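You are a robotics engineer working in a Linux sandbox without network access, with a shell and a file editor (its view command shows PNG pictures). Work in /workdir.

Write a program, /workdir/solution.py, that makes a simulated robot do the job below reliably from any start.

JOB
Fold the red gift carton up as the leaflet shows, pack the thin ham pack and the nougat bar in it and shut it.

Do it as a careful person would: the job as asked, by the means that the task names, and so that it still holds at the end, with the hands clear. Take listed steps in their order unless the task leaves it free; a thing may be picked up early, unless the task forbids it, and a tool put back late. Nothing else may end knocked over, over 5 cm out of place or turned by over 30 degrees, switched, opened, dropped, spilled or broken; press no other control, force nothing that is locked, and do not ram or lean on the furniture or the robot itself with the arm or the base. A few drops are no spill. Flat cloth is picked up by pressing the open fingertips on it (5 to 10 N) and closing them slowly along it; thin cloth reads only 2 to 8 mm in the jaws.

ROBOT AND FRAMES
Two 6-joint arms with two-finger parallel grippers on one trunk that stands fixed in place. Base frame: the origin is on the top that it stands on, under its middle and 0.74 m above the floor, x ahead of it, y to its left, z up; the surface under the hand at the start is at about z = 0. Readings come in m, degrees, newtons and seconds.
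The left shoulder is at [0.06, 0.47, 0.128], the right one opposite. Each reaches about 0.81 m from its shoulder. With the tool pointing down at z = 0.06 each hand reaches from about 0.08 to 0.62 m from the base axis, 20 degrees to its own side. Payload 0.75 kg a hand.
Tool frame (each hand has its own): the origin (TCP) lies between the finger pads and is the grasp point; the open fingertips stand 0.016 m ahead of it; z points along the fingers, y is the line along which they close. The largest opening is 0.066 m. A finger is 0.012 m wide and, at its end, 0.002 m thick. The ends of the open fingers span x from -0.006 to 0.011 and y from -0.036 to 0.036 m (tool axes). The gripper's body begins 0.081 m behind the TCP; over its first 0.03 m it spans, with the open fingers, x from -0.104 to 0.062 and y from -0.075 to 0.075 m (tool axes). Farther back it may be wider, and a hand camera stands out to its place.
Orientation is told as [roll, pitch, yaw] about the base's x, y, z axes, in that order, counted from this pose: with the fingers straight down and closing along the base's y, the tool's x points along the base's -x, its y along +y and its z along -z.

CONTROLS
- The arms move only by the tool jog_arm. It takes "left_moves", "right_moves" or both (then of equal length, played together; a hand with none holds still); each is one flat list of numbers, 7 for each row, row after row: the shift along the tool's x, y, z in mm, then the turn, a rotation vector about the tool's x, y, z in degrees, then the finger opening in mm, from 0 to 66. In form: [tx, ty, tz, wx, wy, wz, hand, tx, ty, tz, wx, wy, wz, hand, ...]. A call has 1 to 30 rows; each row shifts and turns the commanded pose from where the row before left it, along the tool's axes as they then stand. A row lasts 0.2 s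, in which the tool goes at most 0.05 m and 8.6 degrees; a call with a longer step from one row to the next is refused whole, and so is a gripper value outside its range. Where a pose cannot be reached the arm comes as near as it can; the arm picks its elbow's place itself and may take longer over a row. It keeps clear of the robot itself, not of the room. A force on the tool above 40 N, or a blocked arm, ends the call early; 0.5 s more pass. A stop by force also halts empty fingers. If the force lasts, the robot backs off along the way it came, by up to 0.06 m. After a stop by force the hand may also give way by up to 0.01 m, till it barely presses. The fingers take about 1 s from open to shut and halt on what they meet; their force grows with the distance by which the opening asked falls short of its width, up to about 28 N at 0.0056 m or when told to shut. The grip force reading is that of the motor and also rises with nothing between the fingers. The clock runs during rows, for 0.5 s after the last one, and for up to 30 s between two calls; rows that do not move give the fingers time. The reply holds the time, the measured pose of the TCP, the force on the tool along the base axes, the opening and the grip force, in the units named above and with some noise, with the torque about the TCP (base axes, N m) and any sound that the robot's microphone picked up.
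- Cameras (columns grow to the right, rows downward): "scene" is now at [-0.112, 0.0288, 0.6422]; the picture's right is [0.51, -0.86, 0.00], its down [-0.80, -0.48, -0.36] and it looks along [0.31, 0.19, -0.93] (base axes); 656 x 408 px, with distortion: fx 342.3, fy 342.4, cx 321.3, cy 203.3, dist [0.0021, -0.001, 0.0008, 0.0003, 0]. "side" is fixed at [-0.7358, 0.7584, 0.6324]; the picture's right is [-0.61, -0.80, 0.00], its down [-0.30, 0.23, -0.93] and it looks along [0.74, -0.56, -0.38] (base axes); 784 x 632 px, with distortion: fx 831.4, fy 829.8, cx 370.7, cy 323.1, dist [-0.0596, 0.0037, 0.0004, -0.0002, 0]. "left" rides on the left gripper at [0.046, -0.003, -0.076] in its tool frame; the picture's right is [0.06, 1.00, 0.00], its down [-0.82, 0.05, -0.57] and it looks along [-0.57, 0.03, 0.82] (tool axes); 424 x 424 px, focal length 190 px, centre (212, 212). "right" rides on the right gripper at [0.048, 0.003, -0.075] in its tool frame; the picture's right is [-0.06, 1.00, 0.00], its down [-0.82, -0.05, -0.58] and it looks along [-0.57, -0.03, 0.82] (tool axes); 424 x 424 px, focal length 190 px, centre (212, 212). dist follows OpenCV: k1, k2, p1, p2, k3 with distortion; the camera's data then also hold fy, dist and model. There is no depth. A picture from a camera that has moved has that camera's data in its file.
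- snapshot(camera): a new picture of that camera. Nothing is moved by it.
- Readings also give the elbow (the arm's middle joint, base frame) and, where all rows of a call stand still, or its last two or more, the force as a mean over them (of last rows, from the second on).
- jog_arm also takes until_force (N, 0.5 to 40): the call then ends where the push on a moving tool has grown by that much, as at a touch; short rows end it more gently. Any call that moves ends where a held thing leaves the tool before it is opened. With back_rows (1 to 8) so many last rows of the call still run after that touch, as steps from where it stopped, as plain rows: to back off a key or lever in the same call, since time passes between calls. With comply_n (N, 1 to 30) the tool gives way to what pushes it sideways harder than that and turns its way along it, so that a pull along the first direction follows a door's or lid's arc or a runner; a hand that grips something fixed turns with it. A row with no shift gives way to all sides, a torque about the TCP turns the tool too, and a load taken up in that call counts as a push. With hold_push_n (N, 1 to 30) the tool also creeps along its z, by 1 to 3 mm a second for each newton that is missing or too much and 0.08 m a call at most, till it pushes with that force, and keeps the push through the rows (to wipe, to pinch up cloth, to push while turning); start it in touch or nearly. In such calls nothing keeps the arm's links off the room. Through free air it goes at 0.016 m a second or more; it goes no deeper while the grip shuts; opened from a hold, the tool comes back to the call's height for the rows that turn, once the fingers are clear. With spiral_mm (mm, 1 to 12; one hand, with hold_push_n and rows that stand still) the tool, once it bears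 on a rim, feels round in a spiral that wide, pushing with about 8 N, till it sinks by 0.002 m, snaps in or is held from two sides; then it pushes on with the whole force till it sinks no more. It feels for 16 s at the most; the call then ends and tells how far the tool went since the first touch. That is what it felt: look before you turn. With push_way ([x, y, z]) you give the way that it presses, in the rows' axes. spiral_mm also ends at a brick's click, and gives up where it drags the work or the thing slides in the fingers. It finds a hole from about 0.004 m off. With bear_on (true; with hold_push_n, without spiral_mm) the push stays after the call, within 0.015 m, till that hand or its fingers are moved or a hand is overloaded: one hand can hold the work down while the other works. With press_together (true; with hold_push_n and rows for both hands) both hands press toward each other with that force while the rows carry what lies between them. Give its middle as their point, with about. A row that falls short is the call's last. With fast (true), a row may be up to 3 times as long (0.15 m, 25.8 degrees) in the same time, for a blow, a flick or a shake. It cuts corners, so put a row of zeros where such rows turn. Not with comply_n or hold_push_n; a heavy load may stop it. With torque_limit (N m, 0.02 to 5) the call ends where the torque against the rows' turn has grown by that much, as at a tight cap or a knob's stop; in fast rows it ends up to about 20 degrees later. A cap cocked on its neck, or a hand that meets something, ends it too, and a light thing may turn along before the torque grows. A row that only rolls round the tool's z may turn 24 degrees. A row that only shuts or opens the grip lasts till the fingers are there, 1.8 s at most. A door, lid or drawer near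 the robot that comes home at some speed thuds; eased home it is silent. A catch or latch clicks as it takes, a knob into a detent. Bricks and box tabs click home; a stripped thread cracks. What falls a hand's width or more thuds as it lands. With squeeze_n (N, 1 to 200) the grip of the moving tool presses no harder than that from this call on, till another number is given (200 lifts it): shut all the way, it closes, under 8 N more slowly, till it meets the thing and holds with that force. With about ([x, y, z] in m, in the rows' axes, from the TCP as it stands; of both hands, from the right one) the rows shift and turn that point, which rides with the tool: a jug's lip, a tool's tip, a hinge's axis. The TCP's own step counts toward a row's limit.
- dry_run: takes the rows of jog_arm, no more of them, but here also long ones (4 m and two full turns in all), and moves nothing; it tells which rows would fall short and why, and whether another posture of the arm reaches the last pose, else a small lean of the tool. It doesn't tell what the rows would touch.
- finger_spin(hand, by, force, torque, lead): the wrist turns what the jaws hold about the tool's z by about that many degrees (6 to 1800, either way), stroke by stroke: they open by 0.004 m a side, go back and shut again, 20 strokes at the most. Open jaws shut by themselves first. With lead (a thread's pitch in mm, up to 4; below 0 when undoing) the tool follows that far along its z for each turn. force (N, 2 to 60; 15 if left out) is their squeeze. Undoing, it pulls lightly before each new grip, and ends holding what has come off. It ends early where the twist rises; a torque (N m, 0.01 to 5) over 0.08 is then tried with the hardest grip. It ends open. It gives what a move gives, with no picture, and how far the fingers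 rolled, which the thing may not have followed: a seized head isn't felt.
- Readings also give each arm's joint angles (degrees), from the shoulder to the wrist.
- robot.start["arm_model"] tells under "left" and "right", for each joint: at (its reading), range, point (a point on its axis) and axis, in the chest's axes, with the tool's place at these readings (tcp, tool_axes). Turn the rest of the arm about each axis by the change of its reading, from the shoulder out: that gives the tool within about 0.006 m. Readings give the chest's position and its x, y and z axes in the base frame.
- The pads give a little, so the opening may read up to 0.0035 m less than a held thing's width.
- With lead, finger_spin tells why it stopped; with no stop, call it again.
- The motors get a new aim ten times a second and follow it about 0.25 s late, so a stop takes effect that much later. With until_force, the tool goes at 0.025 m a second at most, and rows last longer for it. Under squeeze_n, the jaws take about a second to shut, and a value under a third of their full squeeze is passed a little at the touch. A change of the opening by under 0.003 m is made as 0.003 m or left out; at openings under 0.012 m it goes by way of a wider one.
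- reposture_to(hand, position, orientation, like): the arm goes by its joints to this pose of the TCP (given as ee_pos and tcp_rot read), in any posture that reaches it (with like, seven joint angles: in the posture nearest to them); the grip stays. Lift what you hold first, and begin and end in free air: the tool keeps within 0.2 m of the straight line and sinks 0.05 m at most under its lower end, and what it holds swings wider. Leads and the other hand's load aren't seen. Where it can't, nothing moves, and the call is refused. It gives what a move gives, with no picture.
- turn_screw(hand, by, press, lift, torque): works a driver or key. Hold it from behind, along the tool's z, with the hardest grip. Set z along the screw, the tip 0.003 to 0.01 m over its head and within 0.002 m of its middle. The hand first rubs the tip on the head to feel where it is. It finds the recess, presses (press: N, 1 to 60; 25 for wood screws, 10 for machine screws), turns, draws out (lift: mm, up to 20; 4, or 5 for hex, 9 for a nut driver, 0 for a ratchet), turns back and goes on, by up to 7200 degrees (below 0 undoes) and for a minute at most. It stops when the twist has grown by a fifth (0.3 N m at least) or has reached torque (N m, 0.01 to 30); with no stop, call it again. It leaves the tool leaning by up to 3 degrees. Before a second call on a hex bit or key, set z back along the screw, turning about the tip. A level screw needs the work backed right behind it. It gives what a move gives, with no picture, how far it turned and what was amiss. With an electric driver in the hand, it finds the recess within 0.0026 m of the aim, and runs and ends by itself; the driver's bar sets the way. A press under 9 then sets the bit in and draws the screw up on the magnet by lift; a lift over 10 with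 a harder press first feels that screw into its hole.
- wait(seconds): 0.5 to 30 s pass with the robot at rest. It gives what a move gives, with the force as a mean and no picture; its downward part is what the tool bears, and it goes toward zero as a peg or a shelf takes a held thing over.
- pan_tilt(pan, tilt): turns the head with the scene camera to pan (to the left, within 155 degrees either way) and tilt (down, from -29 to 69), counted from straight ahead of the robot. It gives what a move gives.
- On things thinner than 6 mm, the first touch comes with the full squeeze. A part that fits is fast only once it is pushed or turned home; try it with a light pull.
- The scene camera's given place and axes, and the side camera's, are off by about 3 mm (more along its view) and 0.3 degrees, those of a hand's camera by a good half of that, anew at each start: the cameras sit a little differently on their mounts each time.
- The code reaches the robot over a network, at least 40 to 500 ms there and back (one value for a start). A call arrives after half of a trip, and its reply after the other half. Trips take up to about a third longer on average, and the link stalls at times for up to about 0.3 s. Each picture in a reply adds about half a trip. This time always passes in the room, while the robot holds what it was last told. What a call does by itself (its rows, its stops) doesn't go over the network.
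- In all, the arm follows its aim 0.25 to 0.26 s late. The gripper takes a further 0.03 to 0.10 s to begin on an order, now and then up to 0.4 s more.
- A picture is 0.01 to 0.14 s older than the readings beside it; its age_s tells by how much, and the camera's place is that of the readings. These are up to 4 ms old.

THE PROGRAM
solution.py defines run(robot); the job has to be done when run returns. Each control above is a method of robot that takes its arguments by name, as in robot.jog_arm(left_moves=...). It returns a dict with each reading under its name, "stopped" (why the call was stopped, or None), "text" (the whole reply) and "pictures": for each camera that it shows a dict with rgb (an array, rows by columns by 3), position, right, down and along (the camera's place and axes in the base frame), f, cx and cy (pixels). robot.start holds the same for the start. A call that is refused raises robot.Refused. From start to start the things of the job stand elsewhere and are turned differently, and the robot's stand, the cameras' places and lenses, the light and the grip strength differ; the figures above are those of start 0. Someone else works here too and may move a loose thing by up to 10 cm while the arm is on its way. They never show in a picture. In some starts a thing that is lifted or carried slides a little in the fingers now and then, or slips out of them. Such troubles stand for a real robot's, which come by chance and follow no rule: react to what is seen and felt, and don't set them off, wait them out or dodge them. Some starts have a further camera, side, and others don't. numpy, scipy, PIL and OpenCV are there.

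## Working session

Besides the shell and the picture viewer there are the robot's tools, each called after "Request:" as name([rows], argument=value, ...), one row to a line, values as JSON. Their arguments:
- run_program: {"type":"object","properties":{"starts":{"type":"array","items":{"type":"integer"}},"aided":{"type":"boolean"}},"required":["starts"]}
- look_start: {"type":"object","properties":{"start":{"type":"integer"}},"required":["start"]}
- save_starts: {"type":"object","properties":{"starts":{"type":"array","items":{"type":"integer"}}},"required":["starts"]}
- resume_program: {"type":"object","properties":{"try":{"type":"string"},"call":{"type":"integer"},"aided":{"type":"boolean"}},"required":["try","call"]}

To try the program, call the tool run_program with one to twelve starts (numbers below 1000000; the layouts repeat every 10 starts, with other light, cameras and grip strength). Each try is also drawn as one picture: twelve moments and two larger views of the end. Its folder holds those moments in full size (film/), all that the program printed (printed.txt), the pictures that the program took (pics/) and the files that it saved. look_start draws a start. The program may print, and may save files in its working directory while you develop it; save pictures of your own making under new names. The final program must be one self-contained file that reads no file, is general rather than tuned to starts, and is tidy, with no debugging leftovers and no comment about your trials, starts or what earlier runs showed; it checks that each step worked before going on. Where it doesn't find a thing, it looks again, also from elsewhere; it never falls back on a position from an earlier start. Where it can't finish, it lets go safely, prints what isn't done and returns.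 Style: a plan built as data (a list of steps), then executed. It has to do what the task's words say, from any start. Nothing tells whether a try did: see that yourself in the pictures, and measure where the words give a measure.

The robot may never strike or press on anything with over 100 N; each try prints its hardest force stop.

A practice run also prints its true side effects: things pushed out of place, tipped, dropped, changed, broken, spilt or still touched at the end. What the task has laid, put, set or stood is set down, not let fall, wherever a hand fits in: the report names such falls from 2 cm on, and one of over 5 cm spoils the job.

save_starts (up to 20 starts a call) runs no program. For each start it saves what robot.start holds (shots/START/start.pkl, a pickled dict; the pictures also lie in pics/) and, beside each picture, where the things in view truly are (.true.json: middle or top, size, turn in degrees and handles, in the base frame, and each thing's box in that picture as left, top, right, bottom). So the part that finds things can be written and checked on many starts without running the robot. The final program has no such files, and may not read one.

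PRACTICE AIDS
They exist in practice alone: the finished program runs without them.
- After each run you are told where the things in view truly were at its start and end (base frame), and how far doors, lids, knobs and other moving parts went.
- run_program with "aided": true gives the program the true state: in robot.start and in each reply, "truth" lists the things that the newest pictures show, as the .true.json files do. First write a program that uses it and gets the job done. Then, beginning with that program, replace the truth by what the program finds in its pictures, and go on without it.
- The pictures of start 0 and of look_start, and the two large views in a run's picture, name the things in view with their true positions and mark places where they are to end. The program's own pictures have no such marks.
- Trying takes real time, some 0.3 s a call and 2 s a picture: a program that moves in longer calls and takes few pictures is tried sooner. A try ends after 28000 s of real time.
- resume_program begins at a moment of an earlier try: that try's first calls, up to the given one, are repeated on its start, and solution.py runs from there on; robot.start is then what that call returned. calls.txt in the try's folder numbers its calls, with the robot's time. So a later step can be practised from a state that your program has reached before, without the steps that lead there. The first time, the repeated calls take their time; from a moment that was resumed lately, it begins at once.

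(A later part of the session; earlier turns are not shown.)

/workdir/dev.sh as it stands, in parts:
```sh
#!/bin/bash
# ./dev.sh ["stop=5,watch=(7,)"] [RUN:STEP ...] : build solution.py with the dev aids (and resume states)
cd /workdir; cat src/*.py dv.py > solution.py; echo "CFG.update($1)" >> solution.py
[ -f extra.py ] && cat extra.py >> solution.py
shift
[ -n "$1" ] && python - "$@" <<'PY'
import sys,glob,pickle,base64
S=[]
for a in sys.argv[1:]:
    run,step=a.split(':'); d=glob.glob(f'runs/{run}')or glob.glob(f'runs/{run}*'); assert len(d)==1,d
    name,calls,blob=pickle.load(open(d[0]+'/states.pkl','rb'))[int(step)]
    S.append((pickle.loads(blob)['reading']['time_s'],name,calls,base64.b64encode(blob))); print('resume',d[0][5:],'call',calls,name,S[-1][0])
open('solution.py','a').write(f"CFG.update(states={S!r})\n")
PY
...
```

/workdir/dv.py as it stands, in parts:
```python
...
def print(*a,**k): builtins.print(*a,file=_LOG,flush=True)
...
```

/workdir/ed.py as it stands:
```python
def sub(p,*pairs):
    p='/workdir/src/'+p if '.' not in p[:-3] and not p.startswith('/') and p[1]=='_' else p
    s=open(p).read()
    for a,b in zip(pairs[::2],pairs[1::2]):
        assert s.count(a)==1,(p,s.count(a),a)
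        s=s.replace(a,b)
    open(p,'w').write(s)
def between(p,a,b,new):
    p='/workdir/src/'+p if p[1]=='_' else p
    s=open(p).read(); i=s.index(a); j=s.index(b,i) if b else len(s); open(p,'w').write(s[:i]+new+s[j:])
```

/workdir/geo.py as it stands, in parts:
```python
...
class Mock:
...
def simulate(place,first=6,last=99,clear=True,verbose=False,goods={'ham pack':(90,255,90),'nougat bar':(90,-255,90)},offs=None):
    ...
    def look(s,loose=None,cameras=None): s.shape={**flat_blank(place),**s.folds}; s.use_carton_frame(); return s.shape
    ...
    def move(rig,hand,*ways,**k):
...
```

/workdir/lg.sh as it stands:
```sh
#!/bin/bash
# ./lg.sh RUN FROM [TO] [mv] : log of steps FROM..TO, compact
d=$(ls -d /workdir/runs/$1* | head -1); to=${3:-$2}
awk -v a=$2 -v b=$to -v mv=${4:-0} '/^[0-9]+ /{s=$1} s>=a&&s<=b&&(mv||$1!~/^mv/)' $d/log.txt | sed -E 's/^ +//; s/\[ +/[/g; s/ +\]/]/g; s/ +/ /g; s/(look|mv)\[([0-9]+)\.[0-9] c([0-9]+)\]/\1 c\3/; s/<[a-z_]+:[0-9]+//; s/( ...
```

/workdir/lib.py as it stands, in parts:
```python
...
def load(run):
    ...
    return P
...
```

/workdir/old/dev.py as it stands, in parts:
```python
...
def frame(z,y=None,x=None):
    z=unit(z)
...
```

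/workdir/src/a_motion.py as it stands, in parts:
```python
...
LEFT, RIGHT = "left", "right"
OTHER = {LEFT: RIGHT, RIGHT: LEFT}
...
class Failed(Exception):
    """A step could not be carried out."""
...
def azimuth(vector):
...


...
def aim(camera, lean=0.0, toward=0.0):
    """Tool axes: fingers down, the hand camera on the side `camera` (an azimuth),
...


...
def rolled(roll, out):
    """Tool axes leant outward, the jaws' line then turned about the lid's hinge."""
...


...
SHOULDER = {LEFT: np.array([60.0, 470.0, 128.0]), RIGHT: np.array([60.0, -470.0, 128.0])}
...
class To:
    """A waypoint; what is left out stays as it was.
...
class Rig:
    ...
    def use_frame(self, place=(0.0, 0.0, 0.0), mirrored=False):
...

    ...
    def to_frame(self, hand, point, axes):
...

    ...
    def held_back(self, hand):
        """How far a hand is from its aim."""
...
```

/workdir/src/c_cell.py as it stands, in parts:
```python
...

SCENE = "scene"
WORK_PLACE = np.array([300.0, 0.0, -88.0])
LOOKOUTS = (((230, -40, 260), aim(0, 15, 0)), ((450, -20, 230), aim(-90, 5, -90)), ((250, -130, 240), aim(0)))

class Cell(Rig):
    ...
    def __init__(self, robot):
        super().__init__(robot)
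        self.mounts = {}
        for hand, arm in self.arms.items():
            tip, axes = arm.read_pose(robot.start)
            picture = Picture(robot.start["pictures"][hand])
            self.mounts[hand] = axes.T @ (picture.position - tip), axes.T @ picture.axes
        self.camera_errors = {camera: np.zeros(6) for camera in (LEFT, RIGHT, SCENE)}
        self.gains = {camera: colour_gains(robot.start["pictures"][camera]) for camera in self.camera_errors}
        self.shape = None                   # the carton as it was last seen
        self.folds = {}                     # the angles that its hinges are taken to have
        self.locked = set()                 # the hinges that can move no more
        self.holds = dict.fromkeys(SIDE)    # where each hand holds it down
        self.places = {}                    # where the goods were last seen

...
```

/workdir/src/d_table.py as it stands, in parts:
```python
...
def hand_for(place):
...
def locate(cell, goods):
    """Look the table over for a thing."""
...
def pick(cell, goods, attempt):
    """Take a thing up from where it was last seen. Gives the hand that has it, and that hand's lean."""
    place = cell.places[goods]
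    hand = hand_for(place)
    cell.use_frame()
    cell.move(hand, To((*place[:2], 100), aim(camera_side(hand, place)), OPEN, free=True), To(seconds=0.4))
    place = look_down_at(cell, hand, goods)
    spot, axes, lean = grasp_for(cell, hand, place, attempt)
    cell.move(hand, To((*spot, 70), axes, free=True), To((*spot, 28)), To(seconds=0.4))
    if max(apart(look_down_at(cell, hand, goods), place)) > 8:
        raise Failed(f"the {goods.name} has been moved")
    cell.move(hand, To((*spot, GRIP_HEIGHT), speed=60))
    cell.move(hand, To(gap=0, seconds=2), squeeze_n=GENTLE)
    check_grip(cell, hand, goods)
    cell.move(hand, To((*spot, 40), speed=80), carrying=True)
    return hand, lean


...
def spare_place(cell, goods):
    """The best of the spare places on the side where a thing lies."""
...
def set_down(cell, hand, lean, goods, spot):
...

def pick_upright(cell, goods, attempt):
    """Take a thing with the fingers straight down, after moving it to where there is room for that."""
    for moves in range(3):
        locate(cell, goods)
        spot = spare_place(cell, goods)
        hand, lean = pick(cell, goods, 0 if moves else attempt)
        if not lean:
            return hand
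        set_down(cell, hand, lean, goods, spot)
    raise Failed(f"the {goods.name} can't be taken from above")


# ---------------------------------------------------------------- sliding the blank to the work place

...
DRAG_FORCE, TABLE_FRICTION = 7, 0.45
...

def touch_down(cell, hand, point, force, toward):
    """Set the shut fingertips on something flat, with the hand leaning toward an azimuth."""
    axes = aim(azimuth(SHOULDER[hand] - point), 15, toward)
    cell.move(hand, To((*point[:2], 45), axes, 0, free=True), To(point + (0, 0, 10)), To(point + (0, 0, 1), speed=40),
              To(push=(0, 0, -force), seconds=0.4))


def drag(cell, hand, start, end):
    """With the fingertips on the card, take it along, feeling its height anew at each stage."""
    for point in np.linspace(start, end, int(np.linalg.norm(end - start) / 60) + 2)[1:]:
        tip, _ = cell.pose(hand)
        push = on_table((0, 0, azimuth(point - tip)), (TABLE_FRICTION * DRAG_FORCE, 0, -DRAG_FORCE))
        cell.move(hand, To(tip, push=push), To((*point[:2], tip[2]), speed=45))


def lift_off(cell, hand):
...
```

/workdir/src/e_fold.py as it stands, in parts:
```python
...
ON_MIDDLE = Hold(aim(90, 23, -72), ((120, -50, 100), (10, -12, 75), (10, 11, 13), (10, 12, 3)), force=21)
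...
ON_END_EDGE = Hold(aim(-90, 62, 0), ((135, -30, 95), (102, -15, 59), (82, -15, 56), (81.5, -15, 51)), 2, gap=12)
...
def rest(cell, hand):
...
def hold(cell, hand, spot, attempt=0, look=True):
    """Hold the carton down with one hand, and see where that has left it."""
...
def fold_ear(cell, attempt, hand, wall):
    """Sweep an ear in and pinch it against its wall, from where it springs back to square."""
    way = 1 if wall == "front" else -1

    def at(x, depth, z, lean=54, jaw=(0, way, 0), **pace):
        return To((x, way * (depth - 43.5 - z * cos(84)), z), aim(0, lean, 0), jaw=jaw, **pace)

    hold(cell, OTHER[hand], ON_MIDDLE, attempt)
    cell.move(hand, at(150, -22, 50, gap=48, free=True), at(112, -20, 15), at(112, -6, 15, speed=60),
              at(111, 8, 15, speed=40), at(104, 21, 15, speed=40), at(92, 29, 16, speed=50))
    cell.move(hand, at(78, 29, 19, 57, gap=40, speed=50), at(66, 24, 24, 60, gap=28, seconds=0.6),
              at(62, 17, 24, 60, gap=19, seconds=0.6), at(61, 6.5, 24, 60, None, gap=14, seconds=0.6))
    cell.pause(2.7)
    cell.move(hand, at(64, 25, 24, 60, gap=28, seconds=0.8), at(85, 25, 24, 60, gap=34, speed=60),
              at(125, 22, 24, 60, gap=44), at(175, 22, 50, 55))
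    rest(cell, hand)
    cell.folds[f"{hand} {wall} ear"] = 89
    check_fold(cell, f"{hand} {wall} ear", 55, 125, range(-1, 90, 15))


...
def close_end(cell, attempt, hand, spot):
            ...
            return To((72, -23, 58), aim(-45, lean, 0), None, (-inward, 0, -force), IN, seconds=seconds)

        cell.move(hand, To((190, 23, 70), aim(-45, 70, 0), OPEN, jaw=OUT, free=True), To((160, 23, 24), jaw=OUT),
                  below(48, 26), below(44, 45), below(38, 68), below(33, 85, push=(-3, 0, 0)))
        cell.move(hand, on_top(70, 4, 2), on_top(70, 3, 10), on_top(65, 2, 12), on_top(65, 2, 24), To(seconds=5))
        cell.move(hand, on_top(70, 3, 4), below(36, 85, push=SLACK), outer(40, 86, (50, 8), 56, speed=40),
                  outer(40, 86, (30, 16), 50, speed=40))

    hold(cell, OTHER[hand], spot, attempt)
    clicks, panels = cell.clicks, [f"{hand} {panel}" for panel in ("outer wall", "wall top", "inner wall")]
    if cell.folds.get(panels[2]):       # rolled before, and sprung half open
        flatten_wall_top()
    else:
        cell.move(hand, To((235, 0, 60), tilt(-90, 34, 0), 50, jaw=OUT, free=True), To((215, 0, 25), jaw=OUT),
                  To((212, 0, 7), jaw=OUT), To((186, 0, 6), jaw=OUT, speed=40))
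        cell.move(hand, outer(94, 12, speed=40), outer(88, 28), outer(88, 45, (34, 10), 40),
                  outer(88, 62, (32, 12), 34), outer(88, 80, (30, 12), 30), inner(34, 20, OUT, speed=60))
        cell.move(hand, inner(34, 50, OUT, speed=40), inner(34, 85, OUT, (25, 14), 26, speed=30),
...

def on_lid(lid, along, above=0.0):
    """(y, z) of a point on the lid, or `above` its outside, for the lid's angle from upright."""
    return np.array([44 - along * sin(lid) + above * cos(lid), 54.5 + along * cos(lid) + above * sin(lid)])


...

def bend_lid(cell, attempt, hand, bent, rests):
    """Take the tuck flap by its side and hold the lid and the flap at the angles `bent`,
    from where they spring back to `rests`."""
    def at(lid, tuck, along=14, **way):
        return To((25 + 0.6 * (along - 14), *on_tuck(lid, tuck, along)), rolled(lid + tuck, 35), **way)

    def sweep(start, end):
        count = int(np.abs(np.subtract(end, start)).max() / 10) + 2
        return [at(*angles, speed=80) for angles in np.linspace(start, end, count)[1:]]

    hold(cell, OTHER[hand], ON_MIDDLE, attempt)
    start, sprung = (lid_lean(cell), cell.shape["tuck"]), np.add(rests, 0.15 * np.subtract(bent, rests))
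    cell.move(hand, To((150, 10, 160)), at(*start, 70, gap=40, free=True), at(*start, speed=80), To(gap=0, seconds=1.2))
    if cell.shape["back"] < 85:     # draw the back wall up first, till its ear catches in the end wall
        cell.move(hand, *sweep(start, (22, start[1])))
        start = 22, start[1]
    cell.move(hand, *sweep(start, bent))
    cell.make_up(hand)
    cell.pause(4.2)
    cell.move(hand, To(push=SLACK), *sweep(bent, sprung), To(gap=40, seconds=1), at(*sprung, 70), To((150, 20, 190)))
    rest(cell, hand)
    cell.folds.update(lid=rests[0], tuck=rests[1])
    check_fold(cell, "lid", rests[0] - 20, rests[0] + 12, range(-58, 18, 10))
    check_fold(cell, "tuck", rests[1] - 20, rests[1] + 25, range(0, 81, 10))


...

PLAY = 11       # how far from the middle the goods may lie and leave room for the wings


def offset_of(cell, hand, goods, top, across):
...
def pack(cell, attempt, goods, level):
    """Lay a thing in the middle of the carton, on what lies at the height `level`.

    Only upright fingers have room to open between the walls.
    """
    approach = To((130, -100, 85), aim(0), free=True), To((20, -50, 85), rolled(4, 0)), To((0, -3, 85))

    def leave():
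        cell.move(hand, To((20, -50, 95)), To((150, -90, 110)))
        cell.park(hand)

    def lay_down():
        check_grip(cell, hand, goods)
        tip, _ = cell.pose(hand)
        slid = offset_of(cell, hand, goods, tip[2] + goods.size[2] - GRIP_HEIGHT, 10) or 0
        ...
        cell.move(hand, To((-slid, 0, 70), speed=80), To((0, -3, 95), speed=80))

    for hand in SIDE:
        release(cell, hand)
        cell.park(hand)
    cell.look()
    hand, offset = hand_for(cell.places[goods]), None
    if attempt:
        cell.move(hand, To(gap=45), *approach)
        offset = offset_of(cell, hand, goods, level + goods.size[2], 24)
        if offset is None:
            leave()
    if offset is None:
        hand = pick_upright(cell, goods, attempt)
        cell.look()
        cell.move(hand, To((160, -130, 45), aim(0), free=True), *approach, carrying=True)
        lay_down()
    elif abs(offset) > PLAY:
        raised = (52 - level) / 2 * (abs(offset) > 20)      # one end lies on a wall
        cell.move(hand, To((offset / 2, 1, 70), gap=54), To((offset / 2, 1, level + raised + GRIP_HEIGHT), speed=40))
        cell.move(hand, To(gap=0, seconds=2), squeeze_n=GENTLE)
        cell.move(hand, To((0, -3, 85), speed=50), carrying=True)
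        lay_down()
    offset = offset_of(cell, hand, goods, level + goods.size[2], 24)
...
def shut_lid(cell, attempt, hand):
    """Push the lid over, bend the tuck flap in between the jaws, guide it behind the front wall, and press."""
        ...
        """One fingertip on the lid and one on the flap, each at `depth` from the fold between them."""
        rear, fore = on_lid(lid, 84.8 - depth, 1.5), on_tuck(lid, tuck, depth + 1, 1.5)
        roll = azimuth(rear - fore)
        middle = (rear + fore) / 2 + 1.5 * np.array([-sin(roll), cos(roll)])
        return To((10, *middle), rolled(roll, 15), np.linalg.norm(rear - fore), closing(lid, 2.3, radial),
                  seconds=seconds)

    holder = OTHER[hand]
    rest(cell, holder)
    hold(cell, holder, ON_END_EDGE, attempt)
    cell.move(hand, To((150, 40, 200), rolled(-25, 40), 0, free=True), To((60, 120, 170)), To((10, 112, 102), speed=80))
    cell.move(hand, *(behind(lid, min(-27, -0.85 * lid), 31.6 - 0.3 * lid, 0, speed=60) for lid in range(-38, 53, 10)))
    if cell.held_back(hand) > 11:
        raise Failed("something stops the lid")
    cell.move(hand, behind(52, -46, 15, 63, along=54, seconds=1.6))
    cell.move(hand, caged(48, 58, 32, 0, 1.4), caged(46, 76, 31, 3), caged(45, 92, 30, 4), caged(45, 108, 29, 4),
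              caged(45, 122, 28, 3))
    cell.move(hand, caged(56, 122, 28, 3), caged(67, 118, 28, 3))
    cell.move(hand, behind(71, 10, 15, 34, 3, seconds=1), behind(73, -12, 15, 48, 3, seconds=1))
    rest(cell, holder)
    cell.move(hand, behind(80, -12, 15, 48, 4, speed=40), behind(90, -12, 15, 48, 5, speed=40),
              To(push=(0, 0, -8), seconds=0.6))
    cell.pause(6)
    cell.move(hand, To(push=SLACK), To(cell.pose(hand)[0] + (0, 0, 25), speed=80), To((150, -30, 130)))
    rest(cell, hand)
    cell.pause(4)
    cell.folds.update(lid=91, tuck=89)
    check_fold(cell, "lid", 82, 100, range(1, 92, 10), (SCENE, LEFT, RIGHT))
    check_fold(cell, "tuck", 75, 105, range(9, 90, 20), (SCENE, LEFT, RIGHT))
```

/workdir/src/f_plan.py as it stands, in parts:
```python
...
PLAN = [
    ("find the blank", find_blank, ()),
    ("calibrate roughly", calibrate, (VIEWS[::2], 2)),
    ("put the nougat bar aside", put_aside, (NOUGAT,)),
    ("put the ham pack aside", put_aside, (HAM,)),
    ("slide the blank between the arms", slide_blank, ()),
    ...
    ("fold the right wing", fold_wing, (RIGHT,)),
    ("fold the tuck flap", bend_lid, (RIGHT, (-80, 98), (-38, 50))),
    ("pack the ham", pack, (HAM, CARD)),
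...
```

```bash
cd /workdir && W=260 ./lg.sh 079_start129 4 4 1 | sed 's/|H.*F[0-9]*//' | grep -v "release\|rest\|withdraw\|park\|lift_off\|touch_down" | head -24; for r in 120 126 129; do W=170 ./lg.sh 079_start$r 11 11 1 | grep "lift_end_flap" | head -4; done;  W=170 ./lg.sh 079_start122 11 11 1 | grep "lift_end_flap" | head -4
```

```text
4 slide the blank between the arms [148.0 c59 cpu10]
look c60 slide_blank:1107 err[-4.8 -2.7 -0.6] n295/0.98 
c62 drag:1057 l to[295 118 4] e[2.5 0.6 0] F[-1 8 11] w0.0 moved[-38.9 12.9 -1]
c63 drag:1057 l to[301 72 4] e[2.5 1.3 -0.2] F[-2 6 8] w0.0 moved[-38.1 13.9 0]
c64 drag:1057 l to[307 26 4] e[2.1 0.9 -0.3] F[-1 7 8] w0.0 moved[-39.9 14.9 -1]
c65 drag:1057 l to[313 -20 4] e[2.8 0.5 -0.1] F[-3 9 12] w0.0 moved[-37.9 14.1 -1]
look c70 slide_blank:1107 err[-5.4 -1.4 -0.1] n295/0.98 
c72 turn_blank:1098 l to[188 130 1] e[-4.4 -0.1 -1.5] F[-0 3 0] w0.0 moved[-2.4 46.6 26]
look c76 slide_blank:1107 err[-5.1 0.3 -0.4] n295/0.98 
c79 turn_blank:1098 r to[456 -36 1] e[-1 5.1 6.4] F[3 4 0] w0.0 moved[18.2 -25.1 19]
look c84 slide_blank:1107 err[-4.5 1.9 -0.5] n300/0.99 
!! 242.9 jog_arm turn_blank:1098 right hand out of reach, approached as far as the arm can: row 13 (row 13: the arm would meet the robot's body; short by 0.004 m and 0.0 degrees) 
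Attempt 1 to slide the blank between the arms failed: a move ended early (out of reach).
look c98 slide_blank:1107 err[-3.1 3.4 -0] n296/0.98 
c101 turn_blank:1098 r to[111 -77 2] e[-0.8 -0.2 -0.2] F[-1 5 1] w0.0 moved[2.7 42 23]
look c105 slide_blank:1107 err[-1.2 4 -0.5] n295/0.99 
c107 drag:1057 r to[303 -30 4] e[2.1 -1.5 0.2] F[-2 -8 10] w0.0 moved[-26.4 -29.8 0]
c108 drag:1057 r to[313 15 4] e[2.4 -1.8 0.1] F[-3 -7 10] w0.0 moved[-24.5 -32.9 0]
look c113 slide_blank:1107 err[-1.7 4.1 -0.7] n297/0.99 
c116 turn_blank:1098 l to[417 141 3] e[-0.5 0.3 -0.1] F[4 -3 1] w0.0 moved[23.3 -31.2 26]
look c120 slide_blank:1107 err[-0.8 5.1 -0.6] n296/1.00 
c122 turn_blank:1098 l to[328 195 3] e[-1.6 1.7 -0.9] F[3 -2 -1] w0.0 moved[23 -29 24]
look c126 slide_blank:1107 err[1.9 4.1 -0.4] n295/0.99 
c129 drag:1057 l to[298 17 3] e[-3.4 -2.1 0.6] F[-5 6 10] w0.0 moved[14.2 37.4 1]
c222 lift_end_flap:1311 r to[177 -18 3] e[-1.5 -2.3 0.1] F[14 -6 8] w40.6 |H e[-0 1 2] F25
c223 lift_end_flap:1314 r to[151 -18 56] e[-3.1 -2.3 -3.5] F[4 -2 -1] w38.9 |H e[-0 1 2] F25
c225 lift_end_flap:1317 r to[240 -18 63] e[-0.5 2.3 -1.3] F[-2 3 -1] w38.9 |H e[-0 1 2] F25
c240 lift_end_flap:1311 r to[177 -18 3] e[-2 -2.4 0.4] F[12 -4 4] w41.3 |H e[-1 0 2] F22
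c212 lift_end_flap:1311 r to[177 -18 3] e[-2.2 -0.7 0.2] F[11 -3 5] w41.6 |H e[-0 1 3] F25
c213 lift_end_flap:1314 r to[151 -18 56] e[-3.7 -2 -1.6] F[3 -3 0] w40.3 |H e[-0 1 3] F25
c215 lift_end_flap:1317 r to[240 -18 63] e[0.7 -1 -2.3] F[-2 1 -1] w40.3 |H e[-0 1 3] F25
c230 lift_end_flap:1311 r to[177 -18 3] e[-1.6 -0.9 0.1] F[14 -5 8] w40.3 Lbe=-1 |H e[-1 0 3] F20
c276 lift_end_flap:1311 r to[177 -18 3] e[-2.3 -1.3 0.3] F[12 -5 7] w42.0 |H e[0 1 2] F24
c277 lift_end_flap:1314 r to[151 -18 56] e[-2.4 -2.5 -2.2] F[3 -1 -0] w40.7 |H e[0 1 2] F24
c279 lift_end_flap:1317 r to[240 -18 63] e[-0.7 -0.2 -1.2] F[-3 2 -0] w40.7 |H e[0 1 2] F24
c294 lift_end_flap:1311 r to[177 -18 3] e[-1.5 -1.2 0] F[14 -5 6] w40.7 |H e[1 1 2] F23
c232 lift_end_flap:1311 r to[177 -18 3] e[-1.2 -0.9 0.3] F[11 -3 8] w40.7 |H e[0 1 2] F25
c233 lift_end_flap:1314 r to[151 -18 56] e[0.8 -0.9 -2.5] F[5 -4 0] w39.5 Rt=41 Ri=15 |H e[0 1 2] F25
c235 lift_end_flap:1317 r to[240 -18 63] e[-1.1 0.5 -0.2] F[-2 3 0] w38.8 Rt=20 Ri=0 |H e[0 1 2] F25
```

```bash
cd /workdir && python - <<'EOF'
from ed import *
between('d_table.py','def pick_upright','# ---------------------------------------------------------------- sliding','')
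sub('d_table.py',
'''def touch_down(cell, hand, point, force, toward):
    """Set the shut fingertips on something flat, with the hand leaning toward an azimuth."""
    axes = aim(azimuth(SHOULDER[hand] - point), 15, toward)
    cell.move(hand, To((*point[:2], 45), axes, 0, free=True), To(point + (0, 0, 10)), To(point + (0, 0, 1), speed=40),
              To(push=(0, 0, -force), seconds=0.4))


def drag(cell, hand, start, end):
    """With the fingertips on the card, take it along, feeling its height anew at each stage."""
''','''def touch_down(cell, hand, point, force, toward):
    """Set the shut fingertips on something flat, with the hand leaning toward an azimuth."""
    axes = aim(azimuth(SHOULDER[hand] - point), 15, toward)
    cell.move(hand, To(point * (1, 1, 2) + (0, 0, 42), axes, 0, free=True), To(point + (0, 0, 10)),
              To(point + (0, 0, 1), speed=40), To(push=(0, 0, -force), seconds=0.4))


def drag(cell, hand, start, end, force=DRAG_FORCE):
    """With the fingertips on a thing, take it along, feeling its height anew at each stage."""
''',
'(TABLE_FRICTION * DRAG_FORCE, 0, -DRAG_FORCE))','(TABLE_FRICTION * force, 0, -force))')
sub('e_fold.py',
'''PLAY = 11       # how far from the middle the goods may lie and leave room for the wings

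''','''# ---------------------------------------------------------------- packing and shutting

PLAY = 11       # how far from the middle the goods may lie and leave room for the wings
OPEN_HAND = 65  # how far from the carton's walls the open hand can go down
LIGHT_TOUCH = 3


def pick_upright(cell, goods, attempt):
    """Take a thing with the fingers straight down, after moving it to where there is room for that."""
    for moves in range(4):
        place = locate(cell, goods)
        hand, top, front = hand_for(place), np.array([*place[:2], goods.size[2]]), -cell.frame[RIGHT][:, 1]
        x, y, _ = cell.to_frame(hand, top, np.eye(3))[0]
        if np.linalg.norm(np.maximum(np.abs([x, y]) - (87, 45), 0)) < OPEN_HAND:
            cell.use_frame()
            touch_down(cell, hand, top, LIGHT_TOUCH, azimuth(front))
            drag(cell, hand, top, top + front * min(y + 140, 80), LIGHT_TOUCH)
            lift_off(cell, hand)
            continue
        spot = spare_place(cell, goods)
        hand, lean = pick(cell, goods, 0 if moves else attempt)
        if not lean:
            return hand
        set_down(cell, hand, lean, goods, spot)
    raise Failed(f"the {goods.name} can't be taken from above")

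''',
'''    approach = To((130, -100, 85), aim(0), free=True), To((20, -50, 85), rolled(4, 0)), To((0, -3, 85))
''','''    over_the_wall = To((0, -95, 85), rolled(4, 0)), To((0, -3, 85))
''',
'''        cell.move(hand, To(gap=45), *approach)
''','''        cell.move(hand, To((130, -100, 85), aim(0), 45, free=True), *over_the_wall)
''',
'''To((160, -130, 45), aim(0), free=True), *approach, carrying=True)''',
'''To((160, -130, 45), aim(0), free=True), To((0, -120, 45)), *over_the_wall, carrying=True)''')
sub('d_table.py','''    cell.move(hand, To((*spot, 70), axes, free=True), To((*spot, 28)), To(seconds=0.4))
''','''    cell.move(hand, To((*spot, 70), axes, free=True), To((*spot, 28)), To(seconds=0.4))
    if cell.held_back(hand) > 9:
        raise Failed(f"something stops the hand over the {goods.name}")
''')
EOF
python geo.py from=6 | tail -22 | cut -c1-200; sed -n '410,424p' runs/079_start121/calls.txt | cut -c1-120; ./dev.sh "steps=2,watch=(21,),cams=('scene',),attempts=2" 079_start121:21
```

```text
  93 close_end:246 l n=8 l.dummy/tuck:-1@7
  94 make_up:337<close_end:248 l n=3 l.dummy/tuck:-1@1
  95 close_end:249 l n=8 l.dummy/tuck:-1@1
  96 close_end:250 l n=2 l.dummy/tuck:-1@1
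  97 close_end:251 l n=11 l.rail/Li:2@9 l.dummy/tuck:-1@3
  98 close_end:252 l n=7 l.rail/Li:2@1 l.dummy/tuck:-1@1
  99 close_end:253 l n=10 l.dummy/tuck:-1@1
18 fold the left wing
19 fold the right wing
20 fold the tuck flap
  124 bend_lid:295 r n=37 free r.fingerA/tuck:-0@37 r.fingerB/tuck:-1@37
  125 bend_lid:299 r n=10 r.rail/tuck:-1@9 r.rail/lid:3@10 r.rail/Rw:0@10 r.motor/tuck:3@10
  126 make_up:337<bend_lid:300 r n=3 r.rail/lid:3@1 r.rail/tuck:-1@1 r.rail/Rw:0@1 r.motor/tuck:3@1
  127 bend_lid:302 r n=19 r.rail/lid:3@1 r.rail/tuck:-1@1 r.rail/Rw:0@1 r.motor/tuck:3@1
21 pack the ham
22 pack the nougat
23 shut the lid
  162 shut_lid:432 r n=26 free r.fingerA/lid:3@26 r.fingerA/tuck:3@26
  163 shut_lid:433 r n=17 r.rail/tuck:-1@15 r.rail/lid:1@17 r.cam/Rw:2@17 r.motor/tuck:-1@17
  164 shut_lid:436 r n=8 r.rail/lid:-1@1 r.rail/tuck:-1@3 r.cam/Rw:3@1 r.motor/tuck:-0@1
  165 shut_lid:437 r n=23 r.rail/tuck:-1@3
([], 654, 244, array([87.3, 18.6, 23.9, 45.1, 16.3, 11.1]))
410 1110.9 s jog_arm
411 1117.7 s jog_arm
412 1121.4 s jog_arm
413 1122.5 s reposture_to
414 1124.1 s jog_arm
415 1125.4 s jog_arm
416 1126.5 s reposture_to
417 1127.7 s jog_arm
418 1128.8 s reposture_to
419 1130.1 s jog_arm
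420 1131.1 s reposture_to
421 1131.5 s snapshot
422 1139.2 s jog_arm
423 1140.7 s jog_arm
424 1141.0 s snapshot
resume 079_start121 call 386 pack the ham 1052.2
```

Request:
resume_program(try="079_start121", call=420, aided=true)

```text
start 121: the program ran to its end; ended at 1284 s after 87 calls; force stops 0; side effects: none; picture: runs/080_start121/film.png
truly, at the start (base frame, m): red gift carton middle [0.255, 0.159, 0.002], turned -147.0 degrees; thin ham pack middle [0.17, 0.354, 0.009], turned -167.0 degrees; red gift carton inside top [0.257, 0.156, 0.003], turned -147.0 degrees; nougat bar middle [0.089, -0.177, 0.008], turned 37.0 degrees; barrel lid middle [0.31, -0.405, 0.014], turned -90.0 degrees; sealing ring middle [0.31, -0.49, 0.005], turned -90.0 degrees; nozzle holder middle [0.312, -0.572, 0.016], turned -80.0 degrees; round nozzle middle [0.215, -0.437, 0.029], turned -90.0 degrees; star nozzle middle [0.215, -0.502, 0.029], turned -90.0 degrees; nozzle block middle [0.215, -0.532, 0.027], turned -90.0 degrees; flat nozzle middle [0.215, -0.567, 0.029], turned -90.0 degrees; red gift carton left front ear middle [0.301, 0.271, 0.002], turned to -0.0 degrees (shut 90.0, open 0.0); red gift carton left inner wall middle [0.398, 0.253, 0.002], turned to -0.0 degrees (shut 90.0, open 0.0); red gift carton left wall top middle [0.374, 0.237, 0.002], turned to -0.0 degrees (shut 90.0, open 0.0); red gift carton left outer wall middle [0.349, 0.221, 0.002], turned to -0.0 degrees (shut 90.0, open 0.0); red gift carton front wall middle [0.216, 0.217, 0.002], turned to 0.0 degrees (shut 90.0, open 0.0)
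truly, at the end (base frame, m): red gift carton middle [0.299, -0.011, 0.002], turned -84.0 degrees; thin ham pack middle [0.304, -0.015, 0.012], turned 95.0 degrees; red gift carton inside top [0.303, -0.011, 0.003], turned -84.0 degrees; nougat bar middle [0.302, -0.01, 0.028], turned 95.0 degrees; barrel lid middle [0.31, -0.405, 0.014], turned -90.0 degrees; round nozzle middle [0.215, -0.437, 0.029], turned -90.0 degrees; sealing ring middle [0.31, -0.49, 0.005], turned -90.0 degrees; star nozzle middle [0.215, -0.502, 0.029], turned -90.0 degrees; red gift carton right lid wing middle [0.363, -0.078, 0.098], turned to 94.6 degrees (shut 90.0, open 0.0); nozzle block middle [0.215, -0.532, 0.027], turned -90.0 degrees; red gift carton right wall top middle [0.308, -0.093, 0.054], turned to 93.0 degrees (shut 90.0, open 0.0); red gift carton left lid wing middle [0.348, 0.068, 0.098], turned to 92.0 degrees (shut 90.0, open 0.0); nozzle holder middle [0.312, -0.572, 0.016], turned -80.0 degrees; red gift carton right outer wall middle [0.308, -0.097, 0.028], turned to 89.5 degrees (shut 90.0, open 0.0); flat nozzle middle [0.215, -0.567, 0.029], turned -90.0 degrees; red gift carton right front ear middle [0.282, -0.096, 0.027], turned to 89.3 degrees (shut 90.0, open 0.0)
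truly, parts that move: red gift carton left front ear turns from 90 (shut) to 0 (open) degrees: -0 at the start, -21.1 to 157.4 on the way, 89.3 at the end; red gift carton left inner wall turns from 90 (shut) to 0 (open) degrees: -0 at the start, -0 to 108.2 on the way, 97.6 at the end; red gift carton left wall top turns from 90 (shut) to 0 (open) degrees: -0 at the start, -0.1 to 98.8 on the way, 81.5 at the end; red gift carton left outer wall turns from 90 (shut) to 0 (open) degrees: -0 at the start, -0.2 to 90.5 on the way, 89.5 at the end; red gift carton front wall turns from 90 (shut) to 0 (open) degrees: 0 at the start, 0 to 143.7 on the way, 89.3 at the end; red gift carton left back ear turns from 90 (shut) to 0 (open) degrees: 0 at the start, -4.3 to 157.4 on the way, 89.3 at the end; red gift carton right front ear turns from 90 (shut) to 0 (open) degrees: -0 at the start, -21.1 to 156 on the way, 89.3 at the end; red gift carton right outer wall turns from 90 (shut) to 0 (open) degrees: -0 at the start, -0 to 90.5 on the way, 89.5 at the end
```

```bash
cd /workdir && W=170 ./lg.sh 080_start121 21 22 1 | sed 's/|H.*F[0-9]*//' | grep -v "release\|rest\|withdraw\|park" | head -70
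```

```text
21 pack the ham [1133.2 c388 cpu0]
look c393 pack:1495<<lambda>:1727 err[1.3 6.4 -0.4] n185/0.81 ~B:88 ~lid:-39 
c396 pack:1498<<lambda>:1727 l to[-0 -3 85] e[1.5 2.2 -1.1] F[5 -3 -1] w46.0 F=90 B=89 lid=-40 tuck=51 Lfe=89 Lbe=89 Lo=90 Lt=82 Li=98 Ri=86
find[c397] offset_of:1469 ham pack r(60, 24) 0.07 at[274.7 -52.6 79.6] err[-117.3 -34 -21.4]
c399 leave:1481 l to[150 -90 110] e[-0.7 -0.6 -0.3] F[-4 2 0] w46.0 
find[c402] locate:916 ham pack r520 0.80 at[223.4 59.4 100] err[2.5 -5 -1]
c405 touch_down:1038 l to[223 59 18] e[-1.3 -0.4 1.5] F[0 1 8] w0.8 
c407 drag:1047 l to[192 57 19] e[-0.5 0.9 0.3] F[1 -4 2] w0.8 
c409 drag:1047 l to[161 54 20] e[0.2 0.7 0.5] F[2 -5 3] w0.8 
c411 lift_off:1051 l to[161 55 50] e[-0.6 -0.2 -0.6] F[-0 -0 -2] w0.8 
find[c415] locate:916 ham pack r520 0.84 at[162.9 56.9 100] err[1.9 -5.4 -1]
c419 pick:958 l to[163 57 100] e[-0.3 -1.2 -1.6] F[-1 4 -1] w66.1 
find[c420] look_down_at:945 ham pack r60 0.79 at[162.9 56.9 100] err[1.9 -5.4 -1]
find[c420] look_down_at:946 ham pack r8 0.80 at[162.9 56.9 102] err[1.9 -5.4 1]
c422 grasp_for:934 l to[163 57 100] e[-0 -2 -1.3] F[-2 3 -2] w66.1 
c425 pick:961 l to[163 57 28] e[-0.8 0.2 -0.9] F[0 -1 1] w66.1 
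find[c426] look_down_at:945 ham pack r60 0.78 at[162.9 56.9 100] err[1.9 -5.4 -1]
find[c426] look_down_at:946 ham pack r8 0.79 at[162.1 55.7 102] err[0.9 -4.4 1]
c428 pick:966 l to[163 57 8] e[-1.3 0.6 -1.9] F[0 -1 1] w66.1 
c430 pick:967 l to[163 57 8] e[-1.6 2.4 -4.3] F[0 -1 3] w37.6 
c432 pick:969 l to[163 57 40] e[-0.2 -0.3 -1.6] F[0 -0 -3] w37.6 
look c433 pack:1504<<lambda>:1727 err[2.3 7.3 0.1] n162/0.97 ~B:88 ~lid:-40 
c435 pack:1505<<lambda>:1727 l to[0 -3 85] e[2 1.6 -3.5] F[6 -2 -1] w37.6 
find[c436] offset_of:1469 ham pack r(60, 10) 0.63 at[304.6 -15.5 95.1] err[1.1 -4.7 0.1]
c438 lay_down:1488 l to[1 3 14] e[1 -0.6 -3.1] F[-1 -1 1] w37.6 Rbe=89
c440 let_go_of:980 l to[1 3 14] e[1 -0.3 -3.6] F[-2 0 6] w42.2 
c442 lay_down:1490 l to[-0 -3 95] e[0 -0.8 -1.2] F[-0 1 -2] w42.9 
find[c443] offset_of:1469 ham pack r(60, 24) 0.83 at[308.7 -10.6 95.1] err[4 -5.1 0.1]
c445 leave:1481 l to[150 -90 110] e[-0.7 0.1 -0.7] F[-3 1 0] w42.9 
22 pack the nougat [1237.5 c447 cpu5]
look c452 pack:1495 err[1.6 6.3 -0.9] n194/0.85 ~B:87 ~lid:-39 
find[c453] locate:916 nougat bar r520 0.90 at[66.8 -178.7 60] err[4.2 -0.6 2]
c455 pick:958 r to[67 -179 100] e[0.6 0.2 0.2] F[1 1 1] w65.7 
find[c456] look_down_at:945 nougat bar r60 0.85 at[70.2 -180.7 60] err[4.4 -4.6 2]
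find[c456] look_down_at:946 nougat bar r8 0.91 at[68.3 -181.9 58] err[2.4 -3.6 0]
c457 grasp_for:934 r to[68 -182 100] e[0.9 1 -0.1] F[0 3 0] w65.7 
c459 pick:961 r to[68 -182 28] e[1.9 -0.1 0] F[0 1 2] w65.7 
find[c460] look_down_at:945 nougat bar r60 0.85 at[68.3 -181.9 60] err[2.4 -3.6 2]
find[c460] look_down_at:946 nougat bar r8 0.87 at[68.3 -181.9 58] err[2.4 -3.6 0]
c461 pick:966 r to[68 -182 8] e[1.9 -0.2 0.1] F[-0 -1 1] w65.7 
c462 pick:967 r to[68 -182 8] e[1.8 -1.8 -2.2] F[0 -2 1] w33.1 
c463 pick:969 r to[68 -182 40] e[1.4 -0.4 -1.2] F[0 -1 -4] w33.1 
look c464 pack:1504 err[1.4 6.3 -0.9] n191/0.85 ~B:88 ~lid:-39 
c465 pack:1505 r to[-0 -3 85] e[1.8 0.6 -2.1] F[5 -4 -1] w33.1 
find[c466] offset_of:1469 nougat bar r(60, 10) 0.72 at[302.4 -12 95.1] err[-1.4 -4.3 0.1]
c467 lay_down:1488 r to[0 2 31] e[0.2 -0.1 -2] F[-1 0 2] w33.1 
c468 let_go_of:980 r to[-0 2 31] e[1.1 -0.8 -5] F[-1 -0 1] w38.8 
c469 lay_down:1490 r to[-0 -3 95] e[-0.9 -0.3 -1.5] F[-1 0 -2] w38.8 
find[c470] offset_of:1469 nougat bar r(60, 24) 0.93 at[305.4 -11.8 95.1] err[-2 -3.3 0.1]
c471 leave:1481 r to[150 -90 110] e[-1.1 0.5 -0.5] F[-4 1 0] w38.8 
STOP
```

```bash
cd /workdir && tail -3 runs/077_start43/calls.txt; head -2 runs/077_start43/calls.txt; python - <<'EOF'
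from ed import *
sub('e_fold.py',
'def bend_lid(cell, attempt, hand, bent, rests):','def bend_lid(cell, attempt, hand, bent, rests, spot=ON_MIDDLE):',
'''    hold(cell, OTHER[hand], ON_MIDDLE, attempt)
    start, sprung''','''    hold(cell, OTHER[hand], spot, attempt)
    start, sprung''',
'''    rest(cell, holder)
    hold(cell, holder, ON_END_EDGE, attempt)
''','''    rest(cell, holder)
    if attempt:
        rest(cell, hand)
        shape = cell.look({"lid": range(-49, 92, 10), "tuck": range(9, 110, 20)}, ALL_CAMERAS)
        cell.folds.update(lid=shape["lid"], tuck=shape["tuck"])
        if 0 < shape["lid"] < 58:       # the flap is outside, and the folds have lost their spring
            bend_lid(cell, 0, hand, *READY_TO_SHUT, ON_END_EDGE)
    hold(cell, holder, ON_END_EDGE, attempt)
''',
'''range(1, 92, 10), (SCENE, LEFT, RIGHT))''','range(1, 92, 10), ALL_CAMERAS)',
'''range(9, 90, 20), (SCENE, LEFT, RIGHT))''','range(9, 90, 20), ALL_CAMERAS)',
'''def on_lid(lid, along''','''READY_TO_SHUT = (-80, 98), (-38, 50)    # the lid's and the flap's angles: as bent, and as they then rest


def on_lid(lid, along''')
sub('f_plan.py','(RIGHT, (-80, 98), (-38, 50))','(RIGHT, *READY_TO_SHUT)')
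sub('c_cell.py','SCENE = "scene"\n','SCENE = "scene"\nALL_CAMERAS = (SCENE, LEFT, RIGHT)\n','for camera in (LEFT, RIGHT, SCENE)}','for camera in ALL_CAMERAS}')
EOF
cat > /tmp/t.py <<'EOF'
import sys; sys.argv=['geo.py']
exec(open('geo.py').read().split("if __name__")[0])
def retry(cell,a,hand):
    cell.folds.update(lid=50,tuck=42,**{'left wing':92,'right wing':92}); shut_lid(cell,1,hand)
PLAN[23]=('retry',retry,(RIGHT,))
for place in ((300,0,-88),(310,-25,-82),(295,15,-94)):
    print(simulate(np.array(place,float),6,23,False))
import io,contextlib
b=io.StringIO()
with contextlib.redirect_stdout(b): simulate(np.array((305,-15,-86.)),6,23,True)
print(b.getvalue().split('23 retry')[1][:2500])
EOF
python - < /tmp/t.py
```

```text
488 1178.1 s jog_arm
489 1181.6 s jog_arm
490 1182.4 s reposture_to
1 1.4 s pan_tilt
2 2.3 s reposture_to
([], 690, 255, array([77.9, 18.6, 23.9, 42.2,  3.6, 11.1]))
([], 691, 256, array([84.7, 17.3, 22.2, 27.2,  0. , 11.2]))
([], 697, 255, array([74.3, 20.3, 24.7, 30.7,  9.4,  1.3]))

  163 bend_lid:298<shut_lid:439 r n=62 free r.fingerA/tuck:-1@62 r.fingerB/tuck:-1@62
  168 shut_lid:441 r n=30 free r.fingerA/lid:3@30 r.fingerA/tuck:3@30
  169 shut_lid:442 r n=17 r.rail/tuck:-1@15 r.rail/lid:1@17 r.cam/Rw:2@17 r.motor/tuck:-1@17
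  170 shut_lid:445 r n=8 r.rail/lid:-1@1 r.rail/tuck:-1@3 r.cam/Rw:2@1 r.motor/tuck:-0@1
  171 shut_lid:446 r n=23 r.rail/tuck:-1@3
```

```bash
cd /workdir && ./dev.sh "steps=1,watch=(23,),cams=('scene',),split=2,attempts=1,folds={23:dict(lid=52,tuck=89)}" 077_start43:23
```

```text
resume 077_start43 call 401 shut the lid 1075.2
```

Request:
resume_program(try="077_start43", call=490, aided=true)

```text
start 43: the program ran to its end; ended at 1249 s after 43 calls; force stops 0; side effects: none; picture: runs/081_start43/film.png
truly, at the start (base frame, m): red gift carton middle [0.29, 0.275, 0.002], turned -149.0 degrees; thin ham pack middle [0.204, 0.503, 0.009], turned -162.0 degrees; red gift carton inside top [0.292, 0.271, 0.003], turned -149.0 degrees; nougat bar middle [0.098, -0.103, 0.008], turned 176.0 degrees; barrel lid middle [0.31, -0.405, 0.014], turned -90.0 degrees; sealing ring middle [0.31, -0.49, 0.005], turned -90.0 degrees; nozzle holder middle [0.312, -0.572, 0.016], turned -80.0 degrees; red gift carton left front ear middle [0.34, 0.386, 0.002], turned to -0.0 degrees (shut 90.0, open 0.0); red gift carton front wall middle [0.253, 0.334, 0.002], turned to 0.0 degrees (shut 90.0, open 0.0); round nozzle middle [0.215, -0.437, 0.029], turned -90.0 degrees; star nozzle middle [0.215, -0.502, 0.029], turned -90.0 degrees; red gift carton left outer wall middle [0.386, 0.333, 0.002], turned to -0.0 degrees (shut 90.0, open 0.0); red gift carton left wall top middle [0.411, 0.349, 0.002], turned to -0.0 degrees (shut 90.0, open 0.0); nozzle block middle [0.215, -0.532, 0.027], turned -90.0 degrees; red gift carton left back ear middle [0.411, 0.269, 0.002], turned to 0.0 degrees (shut 90.0, open 0.0); red gift carton back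 wall middle [0.326, 0.215, 0.002], turned to -0.0 degrees (shut 90.0, open 0.0)
truly, at the end (base frame, m): red gift carton middle [0.327, -0.042, 0.002], turned -83.0 degrees; thin ham pack middle [0.332, -0.041, 0.012], turned 96.0 degrees; red gift carton inside top [0.331, -0.041, 0.003], turned -83.0 degrees; nougat bar middle [0.33, -0.042, 0.028], turned 96.0 degrees; barrel lid middle [0.31, -0.405, 0.014], turned -90.0 degrees; round nozzle middle [0.215, -0.437, 0.029], turned -90.0 degrees; sealing ring middle [0.31, -0.49, 0.005], turned -90.0 degrees; red gift carton right lid wing middle [0.371, -0.112, 0.099], turned to 89.5 degrees (shut 90.0, open 0.0); star nozzle middle [0.215, -0.502, 0.029], turned -90.0 degrees; red gift carton right wall top middle [0.338, -0.124, 0.054], turned to 93.4 degrees (shut 90.0, open 0.0); red gift carton right outer wall middle [0.338, -0.127, 0.028], turned to 89.5 degrees (shut 90.0, open 0.0); red gift carton right inner wall middle [0.337, -0.12, 0.028], turned to 85.8 degrees (shut 90.0, open 0.0); nozzle block middle [0.215, -0.532, 0.027], turned -90.0 degrees; nozzle holder middle [0.312, -0.572, 0.016], turned -80.0 degrees; flat nozzle middle [0.215, -0.567, 0.029], turned -90.0 degrees; red gift carton tuck flap middle [0.376, -0.036, 0.156], turned to 45.5 degrees (shut 90.0, open 0.0)
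truly, parts that move: red gift carton left front ear turns from 90 (shut) to 0 (open) degrees: -0 at the start, -0 to -0 on the way, -0 at the end; red gift carton front wall turns from 90 (shut) to 0 (open) degrees: 0 at the start, 0 to 91.5 on the way, 90.5 at the end; red gift carton left outer wall turns from 90 (shut) to 0 (open) degrees: -0 at the start, -0 to 90.6 on the way, 89.5 at the end; red gift carton left wall top turns from 90 (shut) to 0 (open) degrees: -0 at the start, -0 to 94.5 on the way, 94 at the end; red gift carton left back ear turns from 90 (shut) to 0 (open) degrees: 0 at the start, 0 to 0 on the way, 0 at the end; red gift carton back wall turns from 90 (shut) to 0 (open) degrees: -0 at the start, -0 to 91.5 on the way, 89.1 at the end; red gift carton right lid wing turns from 90 (shut) to 0 (open) degrees: 89.6 at the start, 89.5 to 89.6 on the way, 89.5 at the end; red gift carton right wall top turns from 90 (shut) to 0 (open) degrees: 93.7 at the start, 93.4 to 93.7 on the way, 93.4 at the end
NOT DONE shut the lid
```

```bash
cd /workdir && W=150 ./lg.sh 081_start43 23 23 1 | sed 's/|H.*F[0-9]*//' | grep -v "release\|rest\|withdraw\|park" | sed 's/<<lambda>:[0-9]*//' | head -70
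```

```text
23 shut the lid [1184.1 c403 cpu0]
look c410 shut_lid:1544 err[-1.9 -4.2 -0.3] n394/0.81 ~B:91 ~lid:52 ~tuck:44 
c412 hold:1159 l to[135 -30 95] e[-0.9 0.2 -0.9] F[2 -1 0] w23.2 
look c414 hold:1161 err[-1.1 -3.5 -0.3] n127/0.88 ~B:92 ~lid:47 
c416 hold:1167 l to[81 -15 51] e[-0.3 -0.3 -0.9] F[4 -2 4] w12.7 moved[2 -0.2 0]
c418 hold:1171 l to[81 -15 51] e[-0.7 -0.2 -2.4] F[7 -3 20] w14.5 
look c419 hold:1174 err[-0.7 -3 0] n129/0.90 ~B:92 ~lid:49 
c422 bend_lid:1406 r to[59 -90 102] e[2.6 1.7 0.3] F[-1 0 -1] w39.0 
c424 bend_lid:1406 r to[25 -35 107] e[-0.7 0.1 -1.3] F[1 -0 0] w1.8 
c426 bend_lid:1410 r to[25 -14 127] e[-0.7 -1.1 -2.5] F[-1 0 -4] w1.8 lid=34 tuck=49 
c428 bend_lid:1410 r to[25 12 140] e[-0.6 -3.5 -2.6] F[0 -2 -3] w1.8 B=89 lid=18 tuck=55 
c430 bend_lid:1410 r to[25 40 145] e[-0.6 -2.5 -1.1] F[1 -3 -2] w1.8 lid=-1 tuck=63 
c432 bend_lid:1410 r to[25 67 140] e[-1 -1.4 -0.8] F[3 -4 1] w1.8 lid=-20 tuck=72 
c434 bend_lid:1410 r to[25 92 127] e[-1.1 -1.4 -0.1] F[6 -4 3] w2.5 lid=-38 tuck=86 
!! 1229.7 jog_arm bend_lid:1410 right hand out of reach, approached as far as the arm can: row 5 (row 5: the arm can't take that pose from this postur
Attempt 1 to shut the lid failed: a move ended early (out of reach).
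NOT DONE from shut the lid
```

```bash
cd /workdir && grep '!!' runs/081_start43/log.txt | cut -c1-600; python - <<'EOF'
import pickle,numpy as np
np.set_printoptions(precision=0,suppress=True)
for t in pickle.load(open('runs/081_start43/trk.pkl','rb')):
    if t[0]=='right': print(t[2],t[3],t[4],t[6])
print()
for t in pickle.load(open('runs/079_start123/trk.pkl','rb')):
    if t[0]=='right' and t[1]==20: print(t[2],t[3],t[4],t[6])
EOF
```

```text
      !! 1229.7 jog_arm bend_lid:1410<shut_lid:1547 right hand out of reach, approached as far as the arm can: row 5 (row 5: the arm can't take that pose from this posture; short by 0.004 m and 2.0 degrees) 
rest:1150 [  22.  -13.  140.   61.   53. -110.] [  23.  -14.  140.   61.   52. -109.] [0. 0. 0.]
bend_lid:1406 [  91.   23.  145. -133.   84.   79.] [  91.   23.  145. -133.   84.   79.] [0. 0. 0.]
bend_lid:1406 [  80.   25.  136. -143.   77.   76.] [  80.   25.  136. -143.   77.   76.] [0. 0. 0.]
bend_lid:1410 [  76.   14.  135. -142.   59.   75.] [  76.   15.  135. -142.   59.   75.] [0. 0. 0.]
bend_lid:1410 [  70.    8.  131. -140.   40.   73.] [  71.    8.  131. -139.   40.   73.] [0. 0. 0.]
bend_lid:1410 [  64.    6.  124. -134.   22.   70.] [  64.    6.  125. -134.   22.   70.] [0. 0. 0.]
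bend_lid:1410 [  57.    7.  117. -122.    7.   60.] [  57.    8.  117. -121.    7.   58.] [0. 0. 0.]
bend_lid:1410 [  55.   12.  113. -103.    7.   47.] [  56.   12.  113. -104.    6.   46.] [0. 0. 0.]
withdraw:1611 [ 53.  15. 107. -42.   7. -13.] [ 53.  15. 107. -42.   7. -13.] [0. 0. 0.]
withdraw:1613 [ 54.   2. 114. -29.  12. -26.] [ 55.   2. 114. -30.  12. -25.] [0. 0. 0.]
park:791 [ 17. -15. 112.  13.  79. -77.] [ 17. -16. 112.  12.  79. -77.] [0. 0. 0.]

bend_lid:1412 [ 43.  22.  80.  33.  64. -58.] [ 43.  22.  81.  33.  63. -58.] [0. 0. 0.]
bend_lid:1416 [ 45.  23.  93.  27.  30. -73.] [ 44.  23.  92.  27.  31. -72.] [0. 0. 0.]
make_up:337 [ 45.  23.  93.  27.  30. -73.] [ 44.  23.  92.  27.  31. -73.] [ 3.  4. -5.]
bend_lid:1419 [ 38. -10. 114.  26.  48. -71.] [ 38. -11. 114.  27.  48. -72.] [0. 0. 0.]
rest:1159 [  23.  -13.  140.   61.   52. -109.] [  23.  -13.  140.   61.   52. -110.] [0. 0. 0.]
```

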